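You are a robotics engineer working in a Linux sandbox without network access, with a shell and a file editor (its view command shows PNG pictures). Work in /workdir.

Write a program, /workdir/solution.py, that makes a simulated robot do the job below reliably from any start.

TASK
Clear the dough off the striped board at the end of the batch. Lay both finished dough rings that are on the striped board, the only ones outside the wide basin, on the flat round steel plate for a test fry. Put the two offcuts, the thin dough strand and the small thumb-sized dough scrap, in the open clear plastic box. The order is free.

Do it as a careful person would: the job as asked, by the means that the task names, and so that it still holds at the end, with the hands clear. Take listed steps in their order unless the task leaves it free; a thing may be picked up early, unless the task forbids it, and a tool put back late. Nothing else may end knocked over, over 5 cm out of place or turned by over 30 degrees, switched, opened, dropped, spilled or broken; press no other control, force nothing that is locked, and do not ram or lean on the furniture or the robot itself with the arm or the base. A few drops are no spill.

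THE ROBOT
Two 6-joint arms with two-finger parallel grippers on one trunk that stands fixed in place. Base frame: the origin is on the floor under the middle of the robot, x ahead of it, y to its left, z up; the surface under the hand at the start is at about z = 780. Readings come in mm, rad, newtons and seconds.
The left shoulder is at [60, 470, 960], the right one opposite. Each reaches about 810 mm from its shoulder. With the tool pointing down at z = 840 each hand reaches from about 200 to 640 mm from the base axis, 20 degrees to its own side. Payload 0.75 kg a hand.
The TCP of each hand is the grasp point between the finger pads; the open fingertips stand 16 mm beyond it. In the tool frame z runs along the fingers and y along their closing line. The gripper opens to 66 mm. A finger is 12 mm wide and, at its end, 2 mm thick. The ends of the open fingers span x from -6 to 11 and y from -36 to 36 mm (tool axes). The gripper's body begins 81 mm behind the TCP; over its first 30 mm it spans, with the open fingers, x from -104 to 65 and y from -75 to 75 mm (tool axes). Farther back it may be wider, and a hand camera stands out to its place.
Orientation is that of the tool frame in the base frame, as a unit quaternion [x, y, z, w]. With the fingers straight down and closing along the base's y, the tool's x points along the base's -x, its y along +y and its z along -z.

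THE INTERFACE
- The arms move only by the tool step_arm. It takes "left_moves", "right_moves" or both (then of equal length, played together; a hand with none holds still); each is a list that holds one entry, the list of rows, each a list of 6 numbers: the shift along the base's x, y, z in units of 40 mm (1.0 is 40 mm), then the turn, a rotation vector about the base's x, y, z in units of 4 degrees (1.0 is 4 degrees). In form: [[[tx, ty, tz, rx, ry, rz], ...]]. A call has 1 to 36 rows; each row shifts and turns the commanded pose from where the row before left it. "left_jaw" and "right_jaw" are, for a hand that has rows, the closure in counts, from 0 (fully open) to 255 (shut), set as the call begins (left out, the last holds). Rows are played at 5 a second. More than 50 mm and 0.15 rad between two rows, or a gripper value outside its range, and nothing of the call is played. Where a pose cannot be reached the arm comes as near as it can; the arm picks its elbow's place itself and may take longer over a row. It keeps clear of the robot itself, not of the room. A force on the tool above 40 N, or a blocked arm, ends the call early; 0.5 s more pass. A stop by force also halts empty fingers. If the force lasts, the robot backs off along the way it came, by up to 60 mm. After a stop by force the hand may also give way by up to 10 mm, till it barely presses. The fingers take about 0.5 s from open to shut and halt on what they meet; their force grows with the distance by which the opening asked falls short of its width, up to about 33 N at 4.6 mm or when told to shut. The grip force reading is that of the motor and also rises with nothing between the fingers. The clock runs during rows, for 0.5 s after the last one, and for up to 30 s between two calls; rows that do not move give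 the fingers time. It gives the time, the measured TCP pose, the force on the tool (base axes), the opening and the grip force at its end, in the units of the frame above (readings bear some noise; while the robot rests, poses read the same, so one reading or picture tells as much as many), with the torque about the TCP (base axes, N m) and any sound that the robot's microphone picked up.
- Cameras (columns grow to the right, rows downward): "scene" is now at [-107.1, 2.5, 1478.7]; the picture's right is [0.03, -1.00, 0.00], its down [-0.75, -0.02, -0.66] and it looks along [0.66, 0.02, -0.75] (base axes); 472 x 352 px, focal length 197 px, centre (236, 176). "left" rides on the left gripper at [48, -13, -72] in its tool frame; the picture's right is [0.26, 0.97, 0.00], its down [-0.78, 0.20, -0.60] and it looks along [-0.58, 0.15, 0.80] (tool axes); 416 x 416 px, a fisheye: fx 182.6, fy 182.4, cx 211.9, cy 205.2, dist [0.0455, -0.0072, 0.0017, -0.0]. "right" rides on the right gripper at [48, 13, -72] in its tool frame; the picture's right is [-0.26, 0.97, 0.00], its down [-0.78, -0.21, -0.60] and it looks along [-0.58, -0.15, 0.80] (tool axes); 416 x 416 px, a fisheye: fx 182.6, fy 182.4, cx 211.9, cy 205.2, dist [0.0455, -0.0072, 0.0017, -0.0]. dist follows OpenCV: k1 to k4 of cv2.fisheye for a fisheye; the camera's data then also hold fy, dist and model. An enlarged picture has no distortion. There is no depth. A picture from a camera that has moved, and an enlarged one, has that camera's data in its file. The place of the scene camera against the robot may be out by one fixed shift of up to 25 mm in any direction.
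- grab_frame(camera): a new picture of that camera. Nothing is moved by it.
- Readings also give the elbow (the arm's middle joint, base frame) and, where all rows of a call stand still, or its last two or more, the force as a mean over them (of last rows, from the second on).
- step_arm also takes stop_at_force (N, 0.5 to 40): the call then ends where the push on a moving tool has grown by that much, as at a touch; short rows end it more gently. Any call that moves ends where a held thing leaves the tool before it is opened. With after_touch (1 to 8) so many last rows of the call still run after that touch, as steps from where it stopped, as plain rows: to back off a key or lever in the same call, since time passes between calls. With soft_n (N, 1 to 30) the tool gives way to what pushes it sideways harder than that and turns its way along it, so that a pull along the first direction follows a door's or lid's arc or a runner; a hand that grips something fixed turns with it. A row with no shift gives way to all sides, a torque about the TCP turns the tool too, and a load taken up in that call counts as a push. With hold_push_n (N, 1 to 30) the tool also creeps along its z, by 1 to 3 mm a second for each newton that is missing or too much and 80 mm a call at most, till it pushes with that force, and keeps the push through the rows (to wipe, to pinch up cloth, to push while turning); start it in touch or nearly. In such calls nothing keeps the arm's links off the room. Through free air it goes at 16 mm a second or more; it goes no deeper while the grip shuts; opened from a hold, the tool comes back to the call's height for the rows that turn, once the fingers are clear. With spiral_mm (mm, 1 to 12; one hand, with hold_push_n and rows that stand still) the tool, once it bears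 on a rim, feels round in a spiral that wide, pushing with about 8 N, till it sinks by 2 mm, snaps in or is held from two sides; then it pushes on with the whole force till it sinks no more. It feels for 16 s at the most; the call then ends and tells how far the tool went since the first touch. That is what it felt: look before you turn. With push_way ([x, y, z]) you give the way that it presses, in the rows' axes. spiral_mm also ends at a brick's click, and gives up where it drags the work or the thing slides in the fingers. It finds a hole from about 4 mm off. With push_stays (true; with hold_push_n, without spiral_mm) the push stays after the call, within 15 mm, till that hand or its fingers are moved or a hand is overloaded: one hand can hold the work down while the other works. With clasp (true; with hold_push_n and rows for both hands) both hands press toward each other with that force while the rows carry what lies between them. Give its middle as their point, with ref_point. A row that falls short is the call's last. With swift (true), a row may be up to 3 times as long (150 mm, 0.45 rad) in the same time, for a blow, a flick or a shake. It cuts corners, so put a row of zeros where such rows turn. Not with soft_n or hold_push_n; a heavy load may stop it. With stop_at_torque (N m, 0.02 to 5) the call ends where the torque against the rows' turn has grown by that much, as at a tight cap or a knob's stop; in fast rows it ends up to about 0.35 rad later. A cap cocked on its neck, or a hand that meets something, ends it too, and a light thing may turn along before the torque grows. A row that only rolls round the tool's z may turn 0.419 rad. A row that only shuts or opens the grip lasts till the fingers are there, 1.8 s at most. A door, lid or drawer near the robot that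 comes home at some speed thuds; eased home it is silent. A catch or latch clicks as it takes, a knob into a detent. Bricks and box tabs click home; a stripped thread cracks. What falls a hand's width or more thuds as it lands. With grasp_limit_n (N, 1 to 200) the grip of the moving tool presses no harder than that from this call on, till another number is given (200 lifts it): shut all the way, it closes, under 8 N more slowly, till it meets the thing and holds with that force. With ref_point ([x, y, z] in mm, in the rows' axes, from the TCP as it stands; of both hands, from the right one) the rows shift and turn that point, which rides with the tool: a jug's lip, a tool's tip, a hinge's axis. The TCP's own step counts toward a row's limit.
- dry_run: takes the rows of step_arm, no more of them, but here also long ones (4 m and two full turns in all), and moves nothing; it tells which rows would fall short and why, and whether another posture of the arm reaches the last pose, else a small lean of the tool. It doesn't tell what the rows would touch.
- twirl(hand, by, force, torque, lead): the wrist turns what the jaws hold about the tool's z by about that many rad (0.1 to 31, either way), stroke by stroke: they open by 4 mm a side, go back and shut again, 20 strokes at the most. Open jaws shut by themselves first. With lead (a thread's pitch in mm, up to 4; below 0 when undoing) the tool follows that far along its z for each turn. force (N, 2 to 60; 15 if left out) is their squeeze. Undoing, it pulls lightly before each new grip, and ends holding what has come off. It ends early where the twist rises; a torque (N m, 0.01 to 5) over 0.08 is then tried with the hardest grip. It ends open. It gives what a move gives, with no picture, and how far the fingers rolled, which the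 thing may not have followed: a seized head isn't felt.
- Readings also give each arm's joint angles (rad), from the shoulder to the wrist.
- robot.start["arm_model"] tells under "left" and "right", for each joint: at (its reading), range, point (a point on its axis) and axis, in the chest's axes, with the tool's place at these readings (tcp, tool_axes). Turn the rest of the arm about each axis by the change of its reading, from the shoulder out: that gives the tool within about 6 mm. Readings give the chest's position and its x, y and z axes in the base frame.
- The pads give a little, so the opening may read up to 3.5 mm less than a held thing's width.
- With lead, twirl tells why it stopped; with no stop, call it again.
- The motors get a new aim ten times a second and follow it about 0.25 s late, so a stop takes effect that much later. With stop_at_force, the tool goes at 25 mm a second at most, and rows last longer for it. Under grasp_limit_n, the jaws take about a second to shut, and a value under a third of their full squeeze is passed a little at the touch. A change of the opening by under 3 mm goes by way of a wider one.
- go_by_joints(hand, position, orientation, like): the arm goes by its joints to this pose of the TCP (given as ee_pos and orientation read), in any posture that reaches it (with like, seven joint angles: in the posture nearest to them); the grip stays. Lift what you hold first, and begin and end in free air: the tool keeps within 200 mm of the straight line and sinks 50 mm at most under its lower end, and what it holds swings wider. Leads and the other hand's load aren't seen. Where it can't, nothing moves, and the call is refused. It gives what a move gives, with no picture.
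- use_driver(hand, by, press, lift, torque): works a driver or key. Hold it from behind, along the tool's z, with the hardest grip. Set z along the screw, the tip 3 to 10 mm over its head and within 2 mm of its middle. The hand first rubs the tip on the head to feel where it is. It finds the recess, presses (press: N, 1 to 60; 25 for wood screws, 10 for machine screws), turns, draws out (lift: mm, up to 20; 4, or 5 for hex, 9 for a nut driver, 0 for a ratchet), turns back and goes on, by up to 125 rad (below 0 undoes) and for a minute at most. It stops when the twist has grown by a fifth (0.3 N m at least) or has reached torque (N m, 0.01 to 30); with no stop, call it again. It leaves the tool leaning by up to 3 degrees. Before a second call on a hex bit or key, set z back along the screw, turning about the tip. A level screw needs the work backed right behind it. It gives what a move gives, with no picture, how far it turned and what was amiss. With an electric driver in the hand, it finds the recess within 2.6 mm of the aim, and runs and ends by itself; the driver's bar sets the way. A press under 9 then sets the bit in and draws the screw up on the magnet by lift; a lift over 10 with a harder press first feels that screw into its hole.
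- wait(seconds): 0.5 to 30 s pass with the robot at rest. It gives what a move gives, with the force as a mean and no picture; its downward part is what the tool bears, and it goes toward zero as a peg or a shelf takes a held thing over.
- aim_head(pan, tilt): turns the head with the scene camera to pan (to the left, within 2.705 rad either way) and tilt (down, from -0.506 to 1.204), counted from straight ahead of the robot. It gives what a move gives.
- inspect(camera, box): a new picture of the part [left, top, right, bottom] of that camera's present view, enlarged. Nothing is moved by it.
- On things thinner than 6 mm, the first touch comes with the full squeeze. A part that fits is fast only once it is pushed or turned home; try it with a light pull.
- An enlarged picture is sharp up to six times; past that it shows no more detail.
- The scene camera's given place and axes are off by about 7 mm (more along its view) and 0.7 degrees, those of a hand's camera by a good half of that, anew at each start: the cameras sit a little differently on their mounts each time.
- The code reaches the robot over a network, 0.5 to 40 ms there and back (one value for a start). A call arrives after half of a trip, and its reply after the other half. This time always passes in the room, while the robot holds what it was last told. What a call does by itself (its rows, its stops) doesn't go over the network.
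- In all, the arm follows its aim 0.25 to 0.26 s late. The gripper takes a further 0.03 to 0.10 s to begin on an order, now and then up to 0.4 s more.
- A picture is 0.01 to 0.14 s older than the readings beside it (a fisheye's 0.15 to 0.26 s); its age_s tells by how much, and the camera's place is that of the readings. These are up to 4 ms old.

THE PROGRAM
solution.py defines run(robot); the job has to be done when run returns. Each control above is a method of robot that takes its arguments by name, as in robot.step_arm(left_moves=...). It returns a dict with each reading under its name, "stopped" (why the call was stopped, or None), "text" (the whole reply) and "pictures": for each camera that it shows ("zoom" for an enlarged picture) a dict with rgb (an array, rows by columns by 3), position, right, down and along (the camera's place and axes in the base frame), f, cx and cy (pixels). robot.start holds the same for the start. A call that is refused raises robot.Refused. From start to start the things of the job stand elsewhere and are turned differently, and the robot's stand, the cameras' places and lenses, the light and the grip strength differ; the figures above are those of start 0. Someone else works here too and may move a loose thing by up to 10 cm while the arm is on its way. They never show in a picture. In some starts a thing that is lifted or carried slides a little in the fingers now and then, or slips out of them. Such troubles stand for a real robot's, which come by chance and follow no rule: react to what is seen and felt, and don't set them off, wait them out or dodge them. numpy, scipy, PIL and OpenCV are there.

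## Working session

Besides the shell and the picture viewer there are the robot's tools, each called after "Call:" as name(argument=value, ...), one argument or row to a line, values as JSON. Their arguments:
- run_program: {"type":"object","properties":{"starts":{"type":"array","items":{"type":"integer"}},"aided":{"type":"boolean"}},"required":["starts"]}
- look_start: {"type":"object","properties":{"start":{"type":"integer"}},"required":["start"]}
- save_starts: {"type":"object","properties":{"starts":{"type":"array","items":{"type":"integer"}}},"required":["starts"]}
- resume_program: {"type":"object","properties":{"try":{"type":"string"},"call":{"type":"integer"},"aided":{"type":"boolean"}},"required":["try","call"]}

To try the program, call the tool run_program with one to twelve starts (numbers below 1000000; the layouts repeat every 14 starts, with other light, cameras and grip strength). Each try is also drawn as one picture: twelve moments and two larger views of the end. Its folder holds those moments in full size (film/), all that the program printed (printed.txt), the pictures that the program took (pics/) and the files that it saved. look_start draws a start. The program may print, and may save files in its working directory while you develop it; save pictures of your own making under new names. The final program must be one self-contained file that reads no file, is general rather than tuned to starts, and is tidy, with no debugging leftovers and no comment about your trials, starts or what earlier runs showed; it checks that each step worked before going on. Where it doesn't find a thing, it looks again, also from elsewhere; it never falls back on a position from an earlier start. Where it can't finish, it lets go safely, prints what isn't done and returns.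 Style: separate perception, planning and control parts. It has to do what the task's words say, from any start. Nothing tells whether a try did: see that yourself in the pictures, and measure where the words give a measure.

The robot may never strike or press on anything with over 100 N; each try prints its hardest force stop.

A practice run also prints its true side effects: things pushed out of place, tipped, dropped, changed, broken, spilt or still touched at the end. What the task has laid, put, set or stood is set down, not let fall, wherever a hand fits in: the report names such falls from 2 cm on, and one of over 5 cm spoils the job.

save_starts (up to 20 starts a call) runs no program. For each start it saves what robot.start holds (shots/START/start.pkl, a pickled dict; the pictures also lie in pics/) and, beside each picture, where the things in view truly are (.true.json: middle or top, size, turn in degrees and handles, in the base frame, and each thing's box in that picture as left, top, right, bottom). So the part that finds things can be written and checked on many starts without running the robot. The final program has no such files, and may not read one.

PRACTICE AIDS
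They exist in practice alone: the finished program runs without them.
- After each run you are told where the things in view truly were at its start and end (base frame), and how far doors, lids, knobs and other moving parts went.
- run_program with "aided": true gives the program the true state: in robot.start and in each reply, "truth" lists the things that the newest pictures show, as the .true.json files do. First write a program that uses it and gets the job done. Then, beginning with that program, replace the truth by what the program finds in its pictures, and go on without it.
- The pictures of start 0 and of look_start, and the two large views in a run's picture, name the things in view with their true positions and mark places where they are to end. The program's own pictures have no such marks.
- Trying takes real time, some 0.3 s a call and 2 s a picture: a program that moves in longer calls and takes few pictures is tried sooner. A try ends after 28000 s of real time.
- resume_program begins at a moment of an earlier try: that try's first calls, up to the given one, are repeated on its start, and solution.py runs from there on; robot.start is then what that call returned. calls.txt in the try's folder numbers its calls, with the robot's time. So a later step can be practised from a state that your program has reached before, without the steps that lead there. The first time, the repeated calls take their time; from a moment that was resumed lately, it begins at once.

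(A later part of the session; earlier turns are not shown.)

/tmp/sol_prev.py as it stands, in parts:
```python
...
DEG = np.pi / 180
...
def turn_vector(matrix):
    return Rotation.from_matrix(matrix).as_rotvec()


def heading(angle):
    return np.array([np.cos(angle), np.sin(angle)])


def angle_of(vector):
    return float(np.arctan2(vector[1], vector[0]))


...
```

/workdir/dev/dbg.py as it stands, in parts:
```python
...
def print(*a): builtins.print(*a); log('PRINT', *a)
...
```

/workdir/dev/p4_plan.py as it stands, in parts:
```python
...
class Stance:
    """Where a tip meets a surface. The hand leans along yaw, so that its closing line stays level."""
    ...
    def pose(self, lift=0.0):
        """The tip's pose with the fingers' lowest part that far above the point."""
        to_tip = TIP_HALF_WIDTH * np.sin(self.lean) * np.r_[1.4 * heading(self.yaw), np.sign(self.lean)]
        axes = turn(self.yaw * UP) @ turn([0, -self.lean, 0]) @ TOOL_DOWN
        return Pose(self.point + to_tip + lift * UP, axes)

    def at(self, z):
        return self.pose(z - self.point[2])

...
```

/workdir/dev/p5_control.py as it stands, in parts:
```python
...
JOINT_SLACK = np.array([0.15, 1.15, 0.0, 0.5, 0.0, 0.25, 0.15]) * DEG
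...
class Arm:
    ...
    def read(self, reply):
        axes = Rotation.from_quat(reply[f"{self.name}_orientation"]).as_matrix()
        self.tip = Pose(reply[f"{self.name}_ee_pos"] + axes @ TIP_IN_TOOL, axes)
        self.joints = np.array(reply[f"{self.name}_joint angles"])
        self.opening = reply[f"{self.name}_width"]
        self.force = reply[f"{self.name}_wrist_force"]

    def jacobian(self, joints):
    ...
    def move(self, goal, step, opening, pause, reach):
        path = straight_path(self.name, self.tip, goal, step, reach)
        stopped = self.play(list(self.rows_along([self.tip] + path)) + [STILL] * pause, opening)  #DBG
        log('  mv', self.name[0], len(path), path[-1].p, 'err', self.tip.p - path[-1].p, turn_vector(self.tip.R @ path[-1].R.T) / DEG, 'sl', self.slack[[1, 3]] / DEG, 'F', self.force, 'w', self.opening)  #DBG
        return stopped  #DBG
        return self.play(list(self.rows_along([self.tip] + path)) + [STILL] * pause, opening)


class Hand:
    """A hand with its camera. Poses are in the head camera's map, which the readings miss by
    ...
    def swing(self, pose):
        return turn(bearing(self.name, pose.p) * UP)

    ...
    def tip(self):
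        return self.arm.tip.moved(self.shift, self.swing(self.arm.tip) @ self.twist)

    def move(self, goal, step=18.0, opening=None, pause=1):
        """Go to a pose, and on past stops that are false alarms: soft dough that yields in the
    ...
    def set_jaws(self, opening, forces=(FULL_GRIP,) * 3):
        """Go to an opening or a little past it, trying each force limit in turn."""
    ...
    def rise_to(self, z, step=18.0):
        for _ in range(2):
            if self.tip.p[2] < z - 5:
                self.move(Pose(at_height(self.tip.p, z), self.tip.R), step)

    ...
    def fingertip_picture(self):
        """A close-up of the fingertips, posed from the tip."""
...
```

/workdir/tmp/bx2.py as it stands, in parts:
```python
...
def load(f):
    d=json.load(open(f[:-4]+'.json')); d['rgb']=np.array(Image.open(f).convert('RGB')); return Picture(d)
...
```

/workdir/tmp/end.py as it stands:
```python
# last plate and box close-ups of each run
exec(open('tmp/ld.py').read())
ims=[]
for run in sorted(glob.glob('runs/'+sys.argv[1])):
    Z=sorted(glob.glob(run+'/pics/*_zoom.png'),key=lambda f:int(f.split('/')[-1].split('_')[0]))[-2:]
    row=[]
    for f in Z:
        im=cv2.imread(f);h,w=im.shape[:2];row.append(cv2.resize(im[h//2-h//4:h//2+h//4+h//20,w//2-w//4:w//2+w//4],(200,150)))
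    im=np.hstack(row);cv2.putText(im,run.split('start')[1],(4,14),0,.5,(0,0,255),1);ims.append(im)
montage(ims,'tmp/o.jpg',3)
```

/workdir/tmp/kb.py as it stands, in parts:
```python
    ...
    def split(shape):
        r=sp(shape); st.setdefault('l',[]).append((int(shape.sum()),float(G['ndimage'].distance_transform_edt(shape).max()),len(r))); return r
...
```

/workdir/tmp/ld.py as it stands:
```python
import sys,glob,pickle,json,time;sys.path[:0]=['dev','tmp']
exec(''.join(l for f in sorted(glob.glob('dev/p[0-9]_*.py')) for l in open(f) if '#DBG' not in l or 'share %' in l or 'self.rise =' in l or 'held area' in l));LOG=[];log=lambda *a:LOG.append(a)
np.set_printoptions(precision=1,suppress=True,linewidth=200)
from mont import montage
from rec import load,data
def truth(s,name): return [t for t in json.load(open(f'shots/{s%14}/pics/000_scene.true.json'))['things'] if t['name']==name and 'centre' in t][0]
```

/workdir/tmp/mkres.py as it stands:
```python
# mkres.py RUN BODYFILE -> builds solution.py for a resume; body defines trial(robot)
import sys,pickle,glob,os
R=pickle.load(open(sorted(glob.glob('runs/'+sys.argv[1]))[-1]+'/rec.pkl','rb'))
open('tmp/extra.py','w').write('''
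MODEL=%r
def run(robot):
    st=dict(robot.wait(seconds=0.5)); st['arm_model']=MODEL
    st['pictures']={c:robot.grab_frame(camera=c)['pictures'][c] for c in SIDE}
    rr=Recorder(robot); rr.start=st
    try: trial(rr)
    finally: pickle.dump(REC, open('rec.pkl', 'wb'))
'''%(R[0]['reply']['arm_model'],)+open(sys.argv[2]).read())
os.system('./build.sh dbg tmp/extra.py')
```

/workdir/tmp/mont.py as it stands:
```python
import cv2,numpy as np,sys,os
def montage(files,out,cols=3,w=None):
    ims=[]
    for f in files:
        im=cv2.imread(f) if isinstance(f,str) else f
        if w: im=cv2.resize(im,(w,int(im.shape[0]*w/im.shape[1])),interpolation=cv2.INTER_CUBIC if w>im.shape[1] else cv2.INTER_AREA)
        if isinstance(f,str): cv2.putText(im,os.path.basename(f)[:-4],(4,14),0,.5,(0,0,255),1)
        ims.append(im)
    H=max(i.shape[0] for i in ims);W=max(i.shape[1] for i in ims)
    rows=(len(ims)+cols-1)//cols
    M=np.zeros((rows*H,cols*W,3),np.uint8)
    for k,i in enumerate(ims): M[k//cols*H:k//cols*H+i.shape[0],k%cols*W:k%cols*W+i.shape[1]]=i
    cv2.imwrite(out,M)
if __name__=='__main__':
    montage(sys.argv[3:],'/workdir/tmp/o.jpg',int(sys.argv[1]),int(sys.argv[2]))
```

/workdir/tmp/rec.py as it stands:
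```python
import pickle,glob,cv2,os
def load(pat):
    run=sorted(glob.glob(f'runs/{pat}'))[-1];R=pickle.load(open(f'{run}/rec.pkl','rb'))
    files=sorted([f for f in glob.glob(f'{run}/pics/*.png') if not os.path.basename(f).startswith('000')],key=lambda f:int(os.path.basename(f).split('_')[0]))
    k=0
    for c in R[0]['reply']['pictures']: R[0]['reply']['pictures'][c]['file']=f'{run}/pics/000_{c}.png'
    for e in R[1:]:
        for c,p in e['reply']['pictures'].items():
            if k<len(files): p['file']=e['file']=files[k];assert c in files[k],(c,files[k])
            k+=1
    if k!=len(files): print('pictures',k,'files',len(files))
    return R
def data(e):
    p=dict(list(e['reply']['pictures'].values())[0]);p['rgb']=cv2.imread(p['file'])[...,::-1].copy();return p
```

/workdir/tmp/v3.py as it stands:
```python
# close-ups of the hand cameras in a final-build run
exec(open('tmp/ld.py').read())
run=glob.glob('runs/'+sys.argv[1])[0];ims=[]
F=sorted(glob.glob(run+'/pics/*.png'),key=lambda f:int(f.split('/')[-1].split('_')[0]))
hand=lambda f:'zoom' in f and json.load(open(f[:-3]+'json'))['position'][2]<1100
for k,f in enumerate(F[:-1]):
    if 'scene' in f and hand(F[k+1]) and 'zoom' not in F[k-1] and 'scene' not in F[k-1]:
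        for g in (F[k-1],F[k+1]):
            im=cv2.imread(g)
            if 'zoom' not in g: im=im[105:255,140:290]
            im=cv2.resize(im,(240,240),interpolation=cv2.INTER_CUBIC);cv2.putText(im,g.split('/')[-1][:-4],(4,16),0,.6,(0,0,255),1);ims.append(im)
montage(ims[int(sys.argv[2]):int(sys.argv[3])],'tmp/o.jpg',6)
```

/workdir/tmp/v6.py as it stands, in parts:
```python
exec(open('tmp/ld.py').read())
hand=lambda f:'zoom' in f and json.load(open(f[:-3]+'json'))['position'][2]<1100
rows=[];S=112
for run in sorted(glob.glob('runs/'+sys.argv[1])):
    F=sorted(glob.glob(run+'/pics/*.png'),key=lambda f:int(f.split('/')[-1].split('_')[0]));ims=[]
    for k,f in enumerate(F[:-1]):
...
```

View /workdir/tmp/o.jpg

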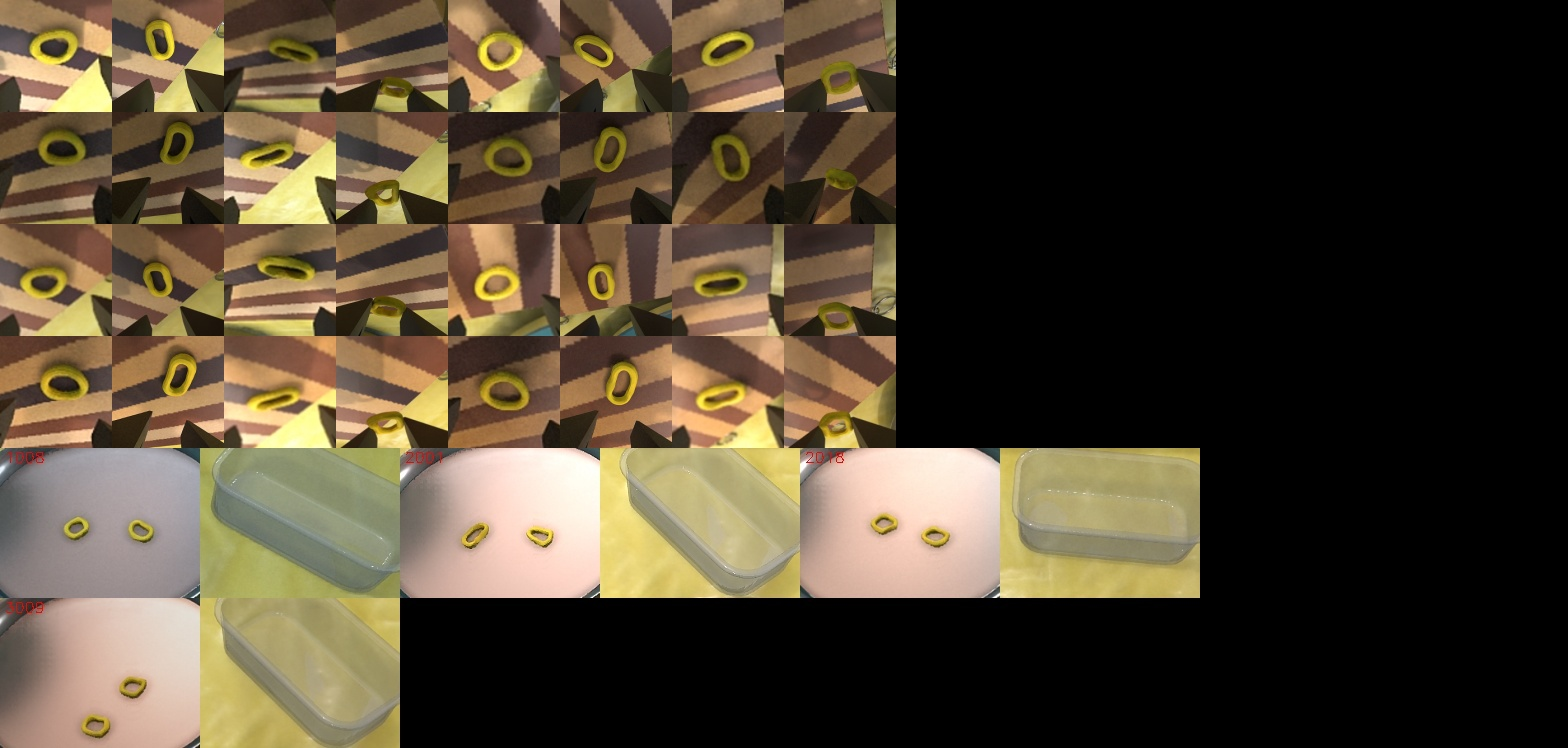

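Call:
run_program(
  starts=[3014,3015,3016,3017,3018,3019,3020],
)

```text
start 3014: the program ran to its end; ended at 279 s after 243 calls; force stops 0; side effects: none; picture: runs/083_start3014/film.png
truly, at the start (base frame, mm): steel plate top [350.0, 220.0, 784.0], turned -90.0 degrees; dough ring middle [430.0, 60.0, 798.0]; dough strand middle [491.0, -90.0, 798.0]; food box middle [264.0, -160.0, 810.0], turned 109.0 degrees; dough scrap middle [448.0, -171.0, 804.0]; steel plate middle [350.0, 220.0, 792.0], turned -90.0 degrees; hanging ring middle [487.0, 105.0, 785.0], turned to -0.4 degrees (shut -1.0, open 100.0); striped board middle [490.0, -57.0, 788.0], turned -90.0 degrees; pail lid middle [550.0, 470.0, 1048.0], turned -90.0 degrees; white pail middle [550.0, 470.0, 916.0], turned -90.0 degrees; pail handle middle [486.0, 552.0, 982.0], turned to -0.0 degrees (shut 0.0, open 200.0); small steel dish middle [724.0, 350.0, 869.0], turned -90.0 degrees; small steel tin lid middle [723.0, 355.0, 846.0], turned -90.0 degrees; small steel tin middle [723.0, 355.0, 815.0], turned -90.0 degrees
truly, at the end (base frame, mm): dough ring middle [321.0, 215.0, 787.0]; steel plate top [349.0, 220.0, 784.0], turned -90.0 degrees; dough ring middle [373.0, 229.0, 786.0]; dough strand middle [281.0, -175.0, 788.0]; food box middle [264.0, -160.0, 810.0], turned 109.0 degrees; dough scrap middle [259.0, -141.0, 793.0]; pail lid middle [550.0, 470.0, 1048.0], turned -90.0 degrees; pail handle middle [486.0, 552.0, 982.0], turned to -0.0 degrees (shut 0.0, open 200.0); steel plate middle [349.0, 220.0, 792.0], turned -90.0 degrees; lid middle [350.0, -520.0, 798.0], turned -90.0 degrees; white pail middle [550.0, 470.0, 916.0], turned -90.0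 degrees; hanging ring middle [487.0, 105.0, 785.0], turned to -0.4 degrees (shut -1.0, open 100.0)
truly, parts that move: hanging ring turns from -1 (shut) to 100 (open) degrees: -0.4 at the start, -0.4 to -0.4 on the way, -0.4 at the end; pail handle turns from 0 (shut) to 200 (open) degrees: -0 at the start, -0 to -0 on the way, -0 at the end
Setback: the ring was not picked up
Laying down a ring that stands on its edge.

start 3015: the program ran to its end; ended at 215 s after 203 calls; force stops 0; side effects: none; picture: runs/083_start3015/film.png
truly, at the start (base frame, mm): dough ring middle [560.0, 60.0, 798.0]; steel plate top [400.0, 220.0, 784.0], turned -90.0 degrees; dough ring middle [480.0, 60.0, 798.0]; dough strand middle [541.0, -90.0, 798.0]; food box middle [362.0, -204.0, 810.0], turned -89.0 degrees; dough scrap middle [498.0, -171.0, 804.0]; steel plate middle [400.0, 220.0, 792.0], turned -90.0 degrees; striped board middle [540.0, -57.0, 788.0], turned -90.0 degrees; pail lid middle [600.0, 470.0, 1048.0], turned -90.0 degrees; lid middle [400.0, -520.0, 798.0], turned -90.0 degrees
truly, at the end (base frame, mm): dough ring middle [377.0, 231.0, 786.0]; steel plate top [400.0, 220.0, 784.0], turned -90.0 degrees; dough ring middle [432.0, 214.0, 786.0]; dough strand middle [361.0, -190.0, 789.0]; food box middle [362.0, -204.0, 810.0], turned -89.0 degrees; dough scrap middle [364.0, -210.0, 793.0]; steel plate middle [400.0, 220.0, 792.0], turned -90.0 degrees; pail lid middle [600.0, 470.0, 1048.0], turned -90.0 degrees; lid middle [400.0, -520.0, 798.0], turned -90.0 degrees; white pail middle [600.0, 470.0, 916.0], turned -90.0 degrees; bottle cap middle [340.0, 750.0, 1028.0], turned -90.0 degrees
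truly, parts that move: pail handle turns from 0 (shut) to 200 (open) degrees: -0 at the start, -0 to -0 on the way, -0 at the end; hanging ring turns from -1 (shut) to 100 (open) degrees: -0.4 at the start, -0.4 to -0.4 on the way, -0.4 at the end

start 3016: the program ran to its end; ended at 232 s after 211 calls; force stops 0; side effects: none; picture: runs/083_start3016/film.png
truly, at the start (base frame, mm): steel plate top [350.0, 220.0, 784.0], turned -90.0 degrees; dough ring middle [430.0, 60.0, 798.0]; dough strand middle [491.0, -90.0, 798.0]; food box middle [264.0, -194.0, 810.0], turned -84.0 degrees; dough scrap middle [448.0, -171.0, 804.0]; steel plate middle [350.0, 220.0, 792.0], turned -90.0 degrees; striped board middle [490.0, -57.0, 788.0], turned -90.0 degrees; pail lid middle [550.0, 470.0, 1048.0], turned -90.0 degrees; white pail middle [550.0, 470.0, 916.0], turned -90.0 degrees; pail handle middle [486.0, 552.0, 982.0], turned to -0.0 degrees (shut 0.0, open 200.0); small steel dish middle [724.0, 350.0, 869.0], turned -90.0 degrees; small steel tin lid middle [723.0, 355.0, 846.0], turned -90.0 degrees; dough lump middle [730.0, -162.0, 812.0]
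truly, at the end (base frame, mm): dough ring middle [321.0, 225.0, 786.0]; steel plate top [350.0, 220.0, 784.0], turned -90.0 degrees; dough ring middle [378.0, 217.0, 786.0]; dough strand middle [265.0, -224.0, 787.0]; food box middle [264.0, -194.0, 810.0], turned -84.0 degrees; dough scrap middle [260.0, -165.0, 792.0]; pail lid middle [550.0, 470.0, 1048.0], turned -90.0 degrees; pail handle middle [486.0, 552.0, 982.0], turned to -0.0 degrees (shut 0.0, open 200.0); steel plate middle [350.0, 220.0, 792.0], turned -90.0 degrees; lid middle [350.0, -520.0, 798.0], turned -90.0 degrees; white pail middle [550.0, 470.0, 916.0], turned -90.0 degrees; hanging ring middle [488.0, 105.0, 785.0], turned to -0.4 degrees (shut -1.0, open 100.0)
truly, parts that move: pail handle turns from 0 (shut) to 200 (open) degrees: -0 at the start, -0 to -0 on the way, -0 at the end; hanging ring turns from -1 (shut) to 100 (open) degrees: -0.4 at the start, -0.4 to -0.4 on the way, -0.4 at the end
Freeing dough that clings to the right hand.

start 3017: the program ran to its end; ended at 220 s after 201 calls; force stops 0; side effects: none; picture: runs/083_start3017/film.png
truly, at the start (base frame, mm): dough ring middle [510.0, 60.0, 798.0]; steel plate top [350.0, 220.0, 784.0], turned -90.0 degrees; dough ring middle [430.0, 60.0, 798.0]; dough strand middle [491.0, -90.0, 798.0]; food box middle [276.0, -220.0, 810.0], turned -109.0 degrees; dough scrap middle [448.0, -171.0, 804.0]; steel plate middle [350.0, 220.0, 792.0], turned -90.0 degrees; striped board middle [490.0, -57.0, 788.0], turned -90.0 degrees; pail lid middle [550.0, 470.0, 1048.0], turned -90.0 degrees; white pail middle [550.0, 470.0, 916.0], turned -90.0 degrees
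truly, at the end (base frame, mm): dough ring middle [320.0, 225.0, 786.0]; steel plate top [350.0, 220.0, 784.0], turned -90.0 degrees; dough ring middle [370.0, 203.0, 786.0]; dough strand middle [275.0, -237.0, 787.0]; food box middle [276.0, -220.0, 810.0], turned -109.0 degrees; dough scrap middle [288.0, -195.0, 792.0]; pail lid middle [550.0, 470.0, 1048.0], turned -90.0 degrees; pail handle middle [486.0, 552.0, 982.0], turned to -0.0 degrees (shut 0.0, open 200.0); steel plate middle [350.0, 220.0, 792.0], turned -90.0 degrees; lid middle [350.0, -520.0, 798.0], turned -90.0 degrees; white pail middle [550.0, 470.0, 916.0], turned -90.0 degrees; bottle cap middle [290.0, 750.0, 1028.0], turned -90.0 degrees; hanging ring middle [487.0, 105.0, 785.0], turned to -0.4 degrees (shut -1.0, open 100.0)
truly, parts that move: pail handle turns from 0 (shut) to 200 (open) degrees: -0 at the start, -0 to -0 on the way, -0 at the end; hanging ring turns from -1 (shut) to 100 (open) degrees: -0.4 at the start, -0.4 to -0.4 on the way, -0.4 at the end

start 3018: the program ran to its end; ended at 225 s after 203 calls; force stops 0; side effects: none; picture: runs/083_start3018/film.png
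truly, at the start (base frame, mm): steel plate top [350.0, 220.0, 784.0], turned -90.0 degrees; dough ring middle [430.0, 60.0, 798.0]; dough strand middle [491.0, -90.0, 798.0]; food box middle [264.0, -142.0, 810.0], turned -86.0 degrees; dough scrap middle [448.0, -171.0, 804.0]; steel plate middle [350.0, 220.0, 792.0], turned -90.0 degrees; striped board middle [490.0, -57.0, 788.0], turned -90.0 degrees; pail lid middle [551.0, 469.0, 1048.0], turned -90.0 degrees; pail handle middle [486.0, 552.0, 982.0], turned to -0.0 degrees (shut 0.0, open 200.0); white pail middle [551.0, 469.0, 916.0], turned -90.0 degrees
truly, at the end (base frame, mm): dough ring middle [308.0, 199.0, 786.0]; steel plate top [350.0, 220.0, 784.0], turned -90.0 degrees; dough ring middle [337.0, 245.0, 786.0]; dough strand middle [265.0, -161.0, 787.0]; food box middle [264.0, -142.0, 810.0], turned -86.0 degrees; dough scrap middle [262.0, -124.0, 793.0]; pail lid middle [551.0, 469.0, 1048.0], turned -90.0 degrees; pail handle middle [486.0, 552.0, 982.0], turned to -0.0 degrees (shut 0.0, open 200.0); steel plate middle [350.0, 220.0, 792.0], turned -90.0 degrees; lid middle [350.0, -520.0, 798.0], turned -90.0 degrees; white pail middle [551.0, 469.0, 916.0], turned -90.0 degrees; hanging ring middle [487.0, 105.0, 785.0], turned to -0.4 degrees (shut -1.0, open 100.0)
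truly, parts that move: pail handle turns from 0 (shut) to 200 (open) degrees: -0 at the start, -0 to -0 on the way, -0 at the end; hanging ring turns from -1 (shut) to 100 (open) degrees: -0.4 at the start, -0.4 to -0.4 on the way, -0.4 at the end

start 3019: the program ran to its end; ended at 215 s after 201 calls; force stops 0; side effects: none; picture: runs/083_start3019/film.png
truly, at the start (base frame, mm): steel plate top [350.0, 220.0, 784.0], turned -90.0 degrees; dough ring middle [430.0, 60.0, 798.0]; dough strand middle [491.0, -90.0, 798.0]; food box middle [263.0, -140.0, 810.0], turned 98.0 degrees; dough scrap middle [448.0, -171.0, 804.0]; striped board middle [490.0, -57.0, 788.0], turned -90.0 degrees; steel plate middle [350.0, 220.0, 792.0], turned -90.0 degrees
truly, at the end (base frame, mm): dough ring middle [323.0, 226.0, 786.0]; steel plate top [350.0, 220.0, 784.0], turned -90.0 degrees; dough ring middle [375.0, 218.0, 786.0]; dough strand middle [274.0, -158.0, 787.0]; food box middle [263.0, -140.0, 810.0], turned 98.0 degrees; dough scrap middle [260.0, -114.0, 793.0]; pail lid middle [550.0, 470.0, 1048.0], turned -90.0 degrees; pail handle middle [486.0, 552.0, 982.0], turned to -0.0 degrees (shut 0.0, open 200.0); steel plate middle [350.0, 220.0, 792.0], turned -90.0 degrees; lid middle [350.0, -520.0, 798.0], turned -90.0 degrees; white pail middle [550.0, 470.0, 916.0], turned -90.0 degrees; bottle cap middle [290.0, 750.0, 1028.0], turned -90.0 degrees; hanging ring middle [487.0, 105.0, 785.0], turned to -0.4 degrees (shut -1.0, open 100.0)
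truly, parts that move: pail handle turns from 0 (shut) to 200 (open) degrees: -0 at the start, -0 to -0 on the way, -0 at the end; hanging ring turns from -1 (shut) to 100 (open) degrees: -0.4 at the start, -0.4 to -0.4 on the way, -0.4 at the end

start 3020: the program ran to its end; ended at 236 s after 217 calls; force stops 0; side effects: none; picture: runs/083_start3020/film.png
truly, at the start (base frame, mm): steel plate top [350.0, 220.0, 784.0], turned -90.0 degrees; dough ring middle [430.0, 60.0, 798.0]; dough strand middle [491.0, -90.0, 798.0]; food box middle [285.0, -7.0, 810.0], turned 178.0 degrees; dough scrap middle [448.0, -171.0, 804.0]; striped board middle [490.0, -57.0, 788.0], turned -90.0 degrees; steel plate middle [350.0, 220.0, 792.0], turned -90.0 degrees; pail lid middle [551.0, 469.0, 1048.0], turned -90.0 degrees; pail handle middle [486.0, 552.0, 982.0], turned to -0.0 degrees (shut 0.0, open 200.0); white pail middle [551.0, 469.0, 916.0], turned -90.0 degrees; dough lump middle [730.0, -162.0, 812.0]
truly, at the end (base frame, mm): dough ring middle [321.0, 225.0, 786.0]; steel plate top [350.0, 220.0, 784.0], turned -90.0 degrees; dough ring middle [372.0, 205.0, 786.0]; dough strand middle [271.0, -8.0, 787.0]; food box middle [285.0, -7.0, 810.0], turned 178.0 degrees; dough scrap middle [296.0, -7.0, 794.0]; pail lid middle [551.0, 469.0, 1048.0], turned -90.0 degrees; pail handle middle [486.0, 552.0, 982.0], turned to -0.0 degrees (shut 0.0, open 200.0); steel plate middle [350.0, 220.0, 792.0], turned -90.0 degrees; white pail middle [551.0, 469.0, 916.0], turned -90.0 degrees; lid middle [350.0, -520.0, 798.0], turned -90.0 degrees; hanging ring middle [487.0, 105.0, 785.0], turned to -0.4 degrees (shut -1.0, open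 100.0)
truly, parts that move: pail handle turns from 0 (shut) to 200 (open) degrees: -0 at the start, -0 to -0 on the way, -0 at the end; hanging ring turns from -1 (shut) to 100 (open) degrees: -0.4 at the start, -0.4 to -0.4 on the way, -0.4 at the end
Freeing dough that clings to the right hand.
```

```bash
cd /workdir && cmp solution.py runs/083_start3014/solution.py && cp solution.py tmp/sol_083.py; python tmp/v3.py 083_start3014 0 6; cp tmp/o.jpg tmp/o2.jpg; python tmp/end.py '083*'; python - <<'E'
import cv2,numpy as np
a=cv2.imread('/workdir/tmp/o2.jpg');b=cv2.imread('/workdir/tmp/o.jpg')
a=cv2.resize(a,(1200,200))
cv2.imwrite('/workdir/tmp/o.jpg',np.vstack([a,b]))
E
```

```text
(no output)
```

View /workdir/tmp/o.jpg

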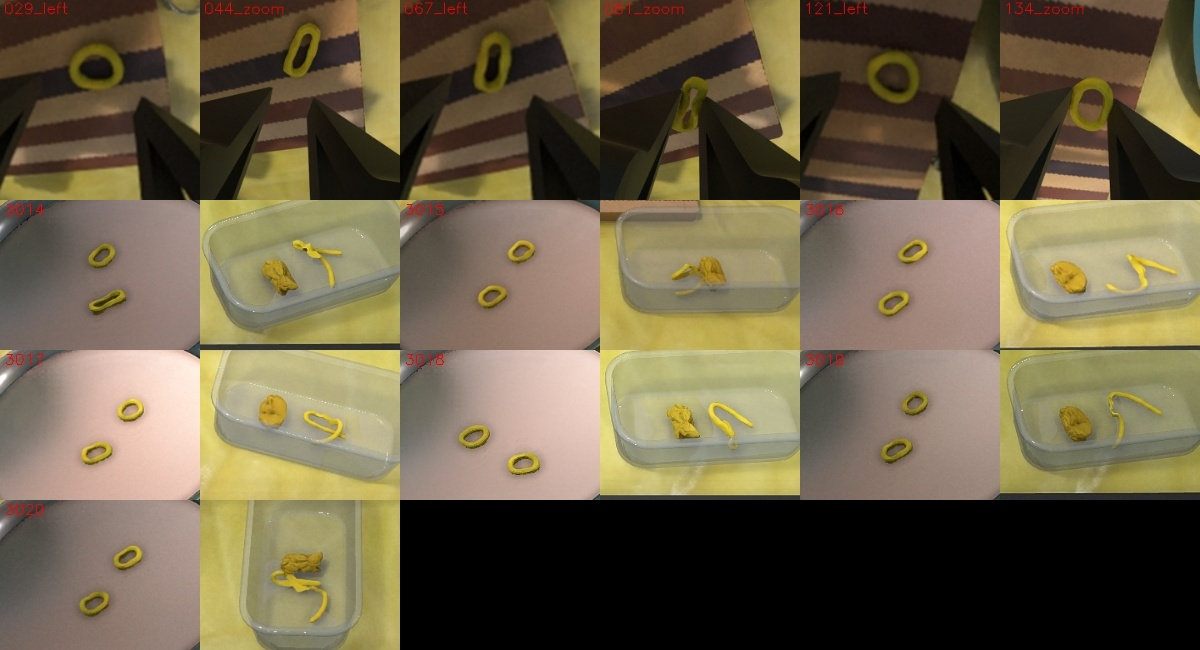

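Call:
run_program(
  starts=[3021,3022,3023,3024,3025,3026,3027],
)

```text
start 3021: the program ran to its end; ended at 227 s after 204 calls; force stops 0; side effects: none; picture: runs/084_start3021/film.png
truly, at the start (base frame, mm): steel plate top [400.0, 170.0, 784.0], turned -90.0 degrees; dough strand middle [541.0, -140.0, 798.0]; food box middle [319.0, -33.0, 810.0], turned -174.0 degrees; dough scrap middle [498.0, -221.0, 804.0]; striped board middle [540.0, -107.0, 788.0], turned -90.0 degrees; steel plate middle [400.0, 170.0, 792.0], turned -90.0 degrees; pail lid middle [601.0, 419.0, 1048.0], turned -90.0 degrees; pail handle middle [536.0, 502.0, 982.0], turned to -0.0 degrees (shut 0.0, open 200.0)
truly, at the end (base frame, mm): dough ring middle [381.0, 173.0, 786.0]; steel plate top [399.0, 171.0, 784.0], turned -90.0 degrees; dough ring middle [437.0, 162.0, 786.0]; dough strand middle [327.0, -39.0, 788.0]; food box middle [319.0, -33.0, 810.0], turned -174.0 degrees; dough scrap middle [316.0, -34.0, 795.0]; pail lid middle [601.0, 419.0, 1048.0], turned -90.0 degrees; steel plate middle [399.0, 171.0, 792.0], turned -90.0 degrees; bottle cap middle [340.0, 700.0, 1028.0], turned -90.0 degrees; white pail middle [601.0, 419.0, 916.0], turned -90.0 degrees; lid middle [400.0, -570.0, 798.0], turned -90.0 degrees; green water bottle middle [340.0, 700.0, 907.0], turned -90.0 degrees
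truly, parts that move: pail handle turns from 0 (shut) to 200 (open) degrees: -0 at the start, -0 to -0 on the way, -0 at the end; hanging ring turns from -1 (shut) to 100 (open) degrees: -0.4 at the start, -0.4 to -0.4 on the way, -0.4 at the end

start 3022: the program ran to its end; ended at 224 s after 204 calls; force stops 0; side effects: none; picture: runs/084_start3022/film.png
truly, at the start (base frame, mm): dough ring middle [510.0, 60.0, 798.0]; steel plate top [350.0, 220.0, 784.0], turned -90.0 degrees; dough strand middle [491.0, -90.0, 798.0]; food box middle [297.0, -184.0, 810.0], turned -67.0 degrees; dough scrap middle [448.0, -171.0, 804.0]; steel plate middle [350.0, 220.0, 792.0], turned -90.0 degrees; striped board middle [490.0, -57.0, 788.0], turned -90.0 degrees; pail lid middle [551.0, 469.0, 1048.0], turned -90.0 degrees; white pail middle [551.0, 469.0, 916.0], turned -90.0 degrees; pail handle middle [486.0, 552.0, 982.0], turned to -0.0 degrees (shut 0.0, open 200.0)
truly, at the end (base frame, mm): dough ring middle [322.0, 228.0, 786.0]; steel plate top [350.0, 220.0, 784.0], turned -90.0 degrees; dough ring middle [374.0, 203.0, 786.0]; dough strand middle [302.0, -200.0, 786.0]; food box middle [297.0, -184.0, 810.0], turned -67.0 degrees; dough scrap middle [290.0, -162.0, 793.0]; pail lid middle [551.0, 469.0, 1048.0], turned -90.0 degrees; pail handle middle [486.0, 552.0, 982.0], turned to -0.0 degrees (shut 0.0, open 200.0); steel plate middle [350.0, 220.0, 792.0], turned -90.0 degrees; lid middle [350.0, -520.0, 798.0], turned -90.0 degrees; white pail middle [551.0, 469.0, 916.0], turned -90.0 degrees; hanging ring middle [487.0, 105.0, 785.0], turned to -0.4 degrees (shut -1.0, open 100.0)
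truly, parts that move: pail handle turns from 0 (shut) to 200 (open) degrees: -0 at the start, -0 to -0 on the way, -0 at the end; hanging ring turns from -1 (shut) to 100 (open) degrees: -0.4 at the start, -0.4 to -0.4 on the way, -0.4 at the end

start 3023: the program ran to its end; ended at 228 s after 206 calls; force stops 0; side effects: none; picture: runs/084_start3023/film.png
truly, at the start (base frame, mm): steel plate top [400.0, 170.0, 784.0], turned -90.0 degrees; dough strand middle [541.0, -140.0, 798.0]; food box middle [319.0, -135.0, 810.0], turned -143.0 degrees; dough scrap middle [498.0, -221.0, 804.0]; steel plate middle [400.0, 170.0, 792.0], turned -90.0 degrees; striped board middle [540.0, -107.0, 788.0], turned -90.0 degrees; pail lid middle [600.0, 420.0, 1048.0], turned -90.0 degrees; white pail middle [600.0, 420.0, 916.0], turned -90.0 degrees; pail handle middle [536.0, 502.0, 982.0], turned to -0.0 degrees (shut 0.0, open 200.0)
truly, at the end (base frame, mm): dough ring middle [370.0, 177.0, 786.0]; steel plate top [399.0, 170.0, 784.0], turned -90.0 degrees; dough ring middle [418.0, 155.0, 786.0]; dough strand middle [303.0, -146.0, 787.0]; food box middle [319.0, -135.0, 810.0], turned -144.0 degrees; dough scrap middle [342.0, -116.0, 792.0]; pail handle middle [536.0, 502.0, 982.0], turned to -0.0 degrees (shut 0.0, open 200.0); pail lid middle [600.0, 420.0, 1048.0], turned -90.0 degrees; steel plate middle [399.0, 170.0, 792.0], turned -90.0 degrees; white pail middle [600.0, 420.0, 916.0], turned -90.0 degrees; lid middle [400.0, -570.0, 798.0], turned -90.0 degrees
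truly, parts that move: pail handle turns from 0 (shut) to 200 (open) degrees: -0 at the start, -0 to -0 on the way, -0 at the end; hanging ring turns from -1 (shut) to 100 (open) degrees: -0.4 at the start, -0.4 to -0.4 on the way, -0.4 at the end

start 3024: the program ran to its end; ended at 245 s after 213 calls; force stops 0; side effects: none; picture: runs/084_start3024/film.png
truly, at the start (base frame, mm): dough ring middle [560.0, -40.0, 798.0]; steel plate top [400.0, 120.0, 784.0], turned -90.0 degrees; dough ring middle [480.0, -40.0, 798.0]; dough strand middle [541.0, -190.0, 798.0]; food box middle [318.0, -309.0, 810.0], turned 50.0 degrees; dough scrap middle [498.0, -271.0, 804.0]; steel plate middle [400.0, 120.0, 792.0], turned -90.0 degrees; striped board middle [540.0, -157.0, 788.0], turned -90.0 degrees; pail lid middle [601.0, 369.0, 1048.0], turned -90.0 degrees; white pail middle [601.0, 369.0, 916.0], turned -90.0 degrees; pail handle middle [536.0, 452.0, 982.0], turned to -0.0 degrees (shut 0.0, open 200.0)
truly, at the end (base frame, mm): steel plate top [400.0, 120.0, 784.0], turned -90.0 degrees; dough strand middle [304.0, -318.0, 787.0]; food box middle [318.0, -309.0, 810.0], turned 50.0 degrees; dough scrap middle [329.0, -300.0, 793.0]; pail handle middle [536.0, 452.0, 982.0], turned to -0.0 degrees (shut 0.0, open 200.0); pail lid middle [601.0, 369.0, 1048.0], turned -90.0 degrees; bottle cap middle [340.0, 650.0, 1028.0], turned -90.0 degrees; white pail middle [601.0, 369.0, 916.0], turned -90.0 degrees; steel plate middle [400.0, 120.0, 792.0], turned -90.0 degrees; green water bottle middle [340.0, 650.0, 907.0], turned -90.0 degrees; striped board middle [540.0, -157.0, 788.0], turned -90.0 degrees; lid middle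 [400.0, -620.0, 798.0], turned -90.0 degrees
truly, parts that move: pail handle turns from 0 (shut) to 200 (open) degrees: -0 at the start, -0 to -0 on the way, -0 at the end; hanging ring turns from -1 (shut) to 100 (open) degrees: -0.4 at the start, -0.4 to -0.4 on the way, -0.4 at the end
Laying down a ring that stands on its edge.

start 3025: the program ran to its end; ended at 229 s after 209 calls; force stops 0; side effects: none; picture: runs/084_start3025/film.png
truly, at the start (base frame, mm): steel plate top [350.0, 220.0, 784.0], turned -90.0 degrees; dough ring middle [430.0, 60.0, 798.0]; dough strand middle [491.0, -90.0, 798.0]; food box middle [279.0, -181.0, 810.0], turned -13.0 degrees; dough scrap middle [448.0, -171.0, 804.0]; striped board middle [490.0, -57.0, 788.0], turned -90.0 degrees; steel plate middle [350.0, 220.0, 792.0], turned -90.0 degrees
truly, at the end (base frame, mm): dough ring middle [322.0, 230.0, 786.0]; steel plate top [349.0, 222.0, 784.0], turned -90.0 degrees; dough ring middle [390.0, 251.0, 791.0]; dough strand middle [291.0, -182.0, 787.0]; food box middle [279.0, -181.0, 810.0], turned -13.0 degrees; dough scrap middle [266.0, -177.0, 793.0]; pail lid middle [550.0, 470.0, 1048.0], turned -90.0 degrees; pail handle middle [486.0, 552.0, 982.0], turned to -0.0 degrees (shut 0.0, open 200.0); steel plate middle [349.0, 222.0, 792.0], turned -90.0 degrees; lid middle [350.0, -520.0, 798.0], turned -90.0 degrees; white pail middle [550.0, 470.0, 916.0], turned -90.0 degrees; bottle cap middle [290.0, 750.0, 1028.0], turned -90.0 degrees; hanging ring middle [487.0, 106.0, 785.0], turned to -0.4 degrees (shut -1.0, open 100.0)
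truly, parts that move: pail handle turns from 0 (shut) to 200 (open) degrees: -0 at the start, -0 to -0 on the way, -0 at the end; hanging ring turns from -1 (shut) to 100 (open) degrees: -0.4 at the start, -0.4 to -0.4 on the way, -0.4 at the end
Freeing dough that clings to the left hand.

start 3026: the program ran to its end; ended at 233 s after 210 calls; force stops 0; side effects: none; picture: runs/084_start3026/film.png
truly, at the start (base frame, mm): steel plate top [400.0, 120.0, 784.0], turned -90.0 degrees; dough strand middle [541.0, -190.0, 798.0]; food box middle [327.0, -130.0, 810.0], turned -96.0 degrees; dough scrap middle [498.0, -271.0, 804.0]; steel plate middle [400.0, 120.0, 792.0], turned -90.0 degrees; striped board middle [540.0, -157.0, 788.0], turned -90.0 degrees; pail lid middle [601.0, 369.0, 1048.0], turned -90.0 degrees; pail handle middle [536.0, 452.0, 982.0], turned to -0.0 degrees (shut 0.0, open 200.0); white pail middle [601.0, 369.0, 916.0], turned -90.0 degrees
truly, at the end (base frame, mm): steel plate top [399.0, 118.0, 784.0], turned -90.0 degrees; dough strand middle [323.0, -147.0, 787.0]; food box middle [327.0, -130.0, 810.0], turned -96.0 degrees; dough scrap middle [332.0, -119.0, 793.0]; pail handle middle [536.0, 452.0, 982.0], turned to -0.0 degrees (shut 0.0, open 200.0); pail lid middle [601.0, 369.0, 1048.0], turned -90.0 degrees; bottle cap middle [340.0, 650.0, 1028.0], turned -90.0 degrees; white pail middle [601.0, 369.0, 916.0], turned -90.0 degrees; steel plate middle [399.0, 118.0, 792.0], turned -90.0 degrees; green water bottle middle [340.0, 650.0, 907.0], turned -90.0 degrees; striped board middle [539.0, -156.0, 788.0], turned -90.0 degrees; lid middle [400.0, -620.0, 798.0], turned -90.0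 degrees
truly, parts that move: pail handle turns from 0 (shut) to 200 (open) degrees: -0 at the start, -0 to -0 on the way, -0 at the end; hanging ring turns from -1 (shut) to 100 (open) degrees: -0.4 at the start, -0.4 to -0.4 on the way, -0.4 at the end

start 3027: the program ran to its end; ended at 216 s after 203 calls; force stops 0; side effects: none; picture: runs/084_start3027/film.png
truly, at the start (base frame, mm): dough ring middle [510.0, 60.0, 798.0]; steel plate top [350.0, 220.0, 784.0], turned -90.0 degrees; dough ring middle [430.0, 60.0, 798.0]; dough strand middle [491.0, -90.0, 798.0]; food box middle [287.0, -195.0, 810.0], turned -104.0 degrees; dough scrap middle [448.0, -171.0, 804.0]; steel plate middle [350.0, 220.0, 792.0], turned -90.0 degrees; striped board middle [490.0, -57.0, 788.0], turned -90.0 degrees; pail lid middle [550.0, 470.0, 1048.0], turned -90.0 degrees; white pail middle [550.0, 470.0, 916.0], turned -90.0 degrees; pail handle middle [486.0, 552.0, 982.0], turned to -0.0 degrees (shut 0.0, open 200.0)
truly, at the end (base frame, mm): dough ring middle [325.0, 224.0, 786.0]; steel plate top [350.0, 220.0, 784.0], turned -90.0 degrees; dough ring middle [383.0, 219.0, 786.0]; dough strand middle [282.0, -207.0, 787.0]; food box middle [287.0, -195.0, 810.0], turned -104.0 degrees; dough scrap middle [295.0, -174.0, 794.0]; pail lid middle [550.0, 470.0, 1048.0], turned -90.0 degrees; pail handle middle [486.0, 552.0, 982.0], turned to -0.0 degrees (shut 0.0, open 200.0); steel plate middle [350.0, 220.0, 792.0], turned -90.0 degrees; lid middle [350.0, -520.0, 798.0], turned -90.0 degrees; white pail middle [550.0, 470.0, 916.0], turned -90.0 degrees; bottle cap middle [290.0, 750.0, 1028.0], turned -90.0 degrees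; hanging ring middle [487.0, 105.0, 785.0], turned to -0.4 degrees (shut -1.0, open 100.0)
truly, parts that move: pail handle turns from 0 (shut) to 200 (open) degrees: -0 at the start, -0 to -0 on the way, -0 at the end; hanging ring turns from -1 (shut) to 100 (open) degrees: -0.4 at the start, -0.4 to -0.4 on the way, -0.4 at the end
```

```bash
cd /workdir && python tmp/end.py '084*'; cp tmp/o.jpg tmp/o2.jpg; cat > tmp/m3.py <<'E'
exec(open('tmp/ld.py').read())
hand=lambda f:'zoom' in f and json.load(open(f[:-3]+'json'))['position'][2]<1100
ims=[]
for run in sys.argv[1:]:
    F=sorted(glob.glob('runs/'+run+'/pics/*.png'),key=lambda f:int(f.split('/')[-1].split('_')[0]))[3:]
    for k,f in enumerate(F[:-4]):
        if 'scene' in f and 'scene' in F[k-1] and 'scene' not in F[k-2] and 'scene' not in F[k+1]:
            j=k+1
            while 'scene' not in F[j]: j+=1
            if j-k-1>=3:
                for g in [F[k-2]]+F[k+1:j]+[F[j+2]]:
                    im=cv2.imread(g)
                    if 'zoom' not in g: im=im[30:230,110:310]
                    im=cv2.resize(im,(200,200),interpolation=cv2.INTER_AREA);cv2.putText(im,run[9:]+' '+g.split('/')[-1][:3],(2,12),0,.45,(0,0,255),1);ims.append(im)
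montage(ims,'tmp/o.jpg',6)
E
python tmp/m3.py 084_start3025 084_start3024; python - <<'E'
import cv2,numpy as np
a=cv2.imread('/workdir/tmp/o2.jpg');b=cv2.imread('/workdir/tmp/o.jpg')
cv2.imwrite('/workdir/tmp/o.jpg',np.vstack([a,b]))
E
```

```text
(no output)
```

View /workdir/tmp/o.jpg

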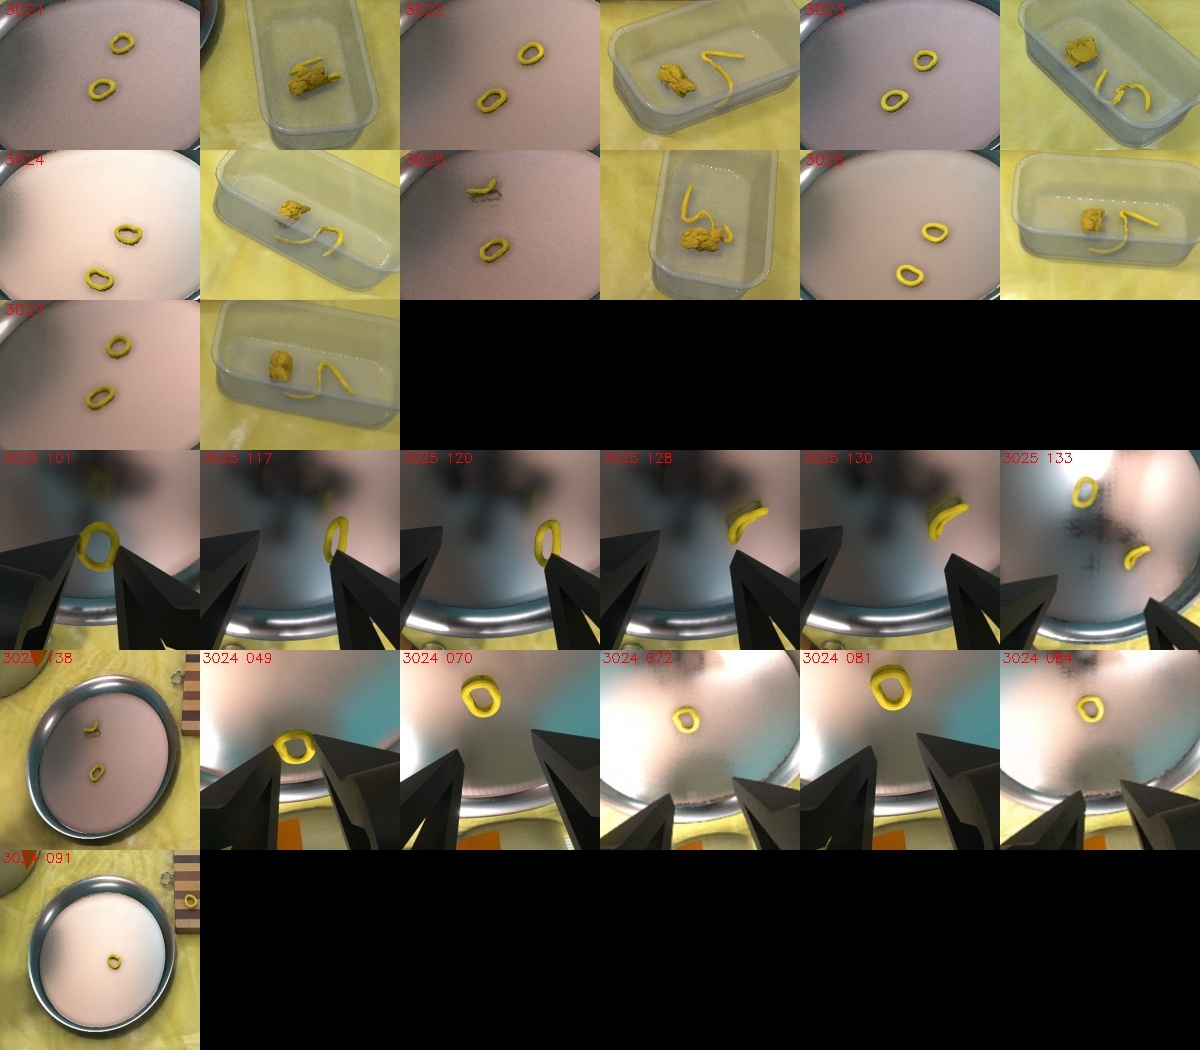

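```bash
cd /workdir && sed -n 98,112p runs/084_start3025/calls.txt | tr '\n' ';'; echo; cat > tmp/ly.py <<'E'

def trial(robot):
    hand = Hand(robot, 'left'); tip = hand.tip
    yaw = angle_of(tip.R[:, 1]) - 90 * DEG
    lean = float(np.arcsin(tip.R[:2, 2] @ heading(yaw)))
    st = Stance(tip.p, yaw, lean); st = replace(st, point=tip.p - (st.pose(2).p - tip.p))
    hand.twist = turn_vector(st.pose().R @ tip.R.T) @ hand.swing(tip)
    low, grip = tip.p[2], hand.arm.opening - 18
    hand.arm.slack = JOINT_SLACK * np.sign(np.linalg.pinv(hand.arm.jacobian(hand.arm.joints)) @ [0, 0, 1, 0, 0, 0])
    hand.rise_to(low + 34, step=6.0); hand.fingertip_picture()
    hand.set_jaws(grip + 34); hand.set_jaws(grip + 18)
    for lift, spread in ((18, 4), (14, 8), (11, 16), (8, 26), (5, 36)):
        hand.move(st.at(low + lift), step=4.0, opening=grip + spread)
        hand.fingertip_picture(); print(lift, round(hand.tip.p[2] - low, 1), end='; ')
    hand.rise_to(low + 34, step=6.0); hand.fingertip_picture()
    hand.rise_to(low + 75, step=10.0); hand.fingertip_picture()
E
python tmp/mkres.py 080_start3008 tmp/ly.py; grep -n "is_on_edge" -B1 -A3 dev/p3_dough.py; cat tmp/edge.py | head -30
```

```text
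98 101.7 s step_arm;99 102.3 s step_arm;100 103.1 s step_arm;101 104.6 s step_arm;102 106.5 s step_arm;103 106.5 s inspect;104 108.0 s step_arm;105 108.0 s inspect;106 109.5 s step_arm;107 111.8 s step_arm;108 113.3 s step_arm;109 115.2 s step_arm;110 116.7 s step_arm;111 118.7 s step_arm;112 118.7 s inspect;
1649 solution.py
69-
70:    def is_on_edge(self):
71-        return self.whole and 80 < self.area < 175 and np.ptp(self.points @ self.crosswise) < 13
72-
73-    def is_at(self, other):
exec(open('tmp/ld.py').read());exec(open('tmp/hp.py').read())
from multiprocessing import Pool
def one(run):
    out=[]
    for i,e,h,T in walk(run):
        if e['name']!='grab_frame' or e['kw']['camera']!=h.name or plate_distance(T.plate,h.tip.p)>-40: continue
        out+=[(round(float(np.ptp(q.points@q.crosswise)),1),q.area,run[5:],i) for q in find_dough(h.look(),T) if q.whole and q.support=='plate']
        if run.endswith('058_start1015') and i==58:
            open('tmp/body.py','w').write(f'''
def trial(robot):
    job=Job(robot);h=job.hands[0];A=np.array
    h.shift,h.twist,h.mount,h.tint=A({h.shift.tolist()}),A({h.twist.tolist()}),Pose(A({h.mount.p.tolist()}),A({h.mount.R.tolist()})),Tint(*{[float(v) for v in vars(h.tint).values()]})
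    job.table=Table(Board(Pose.flat({T.board.frame.p.tolist()},90*DEG)),Pose.flat({T.plate.p.tolist()}),Pose.flat({T.box.p.tolist()},{T.box.yaw}))
    p=at_height(h.tip.p,PLATE_FLOOR_Z);job.look_back(h,'plate');job.lay_flat(h,Stance(p,bearing('left',p),10*DEG));h.park();job.head.look()
''')
    return out
with Pool(8) as P: r=sorted(sum(P.map(one,sorted(glob.glob('runs/04[138]_*')+glob.glob('runs/05[138]_*'))),[]))
print(len(r),r[:12],r[-4:])
```

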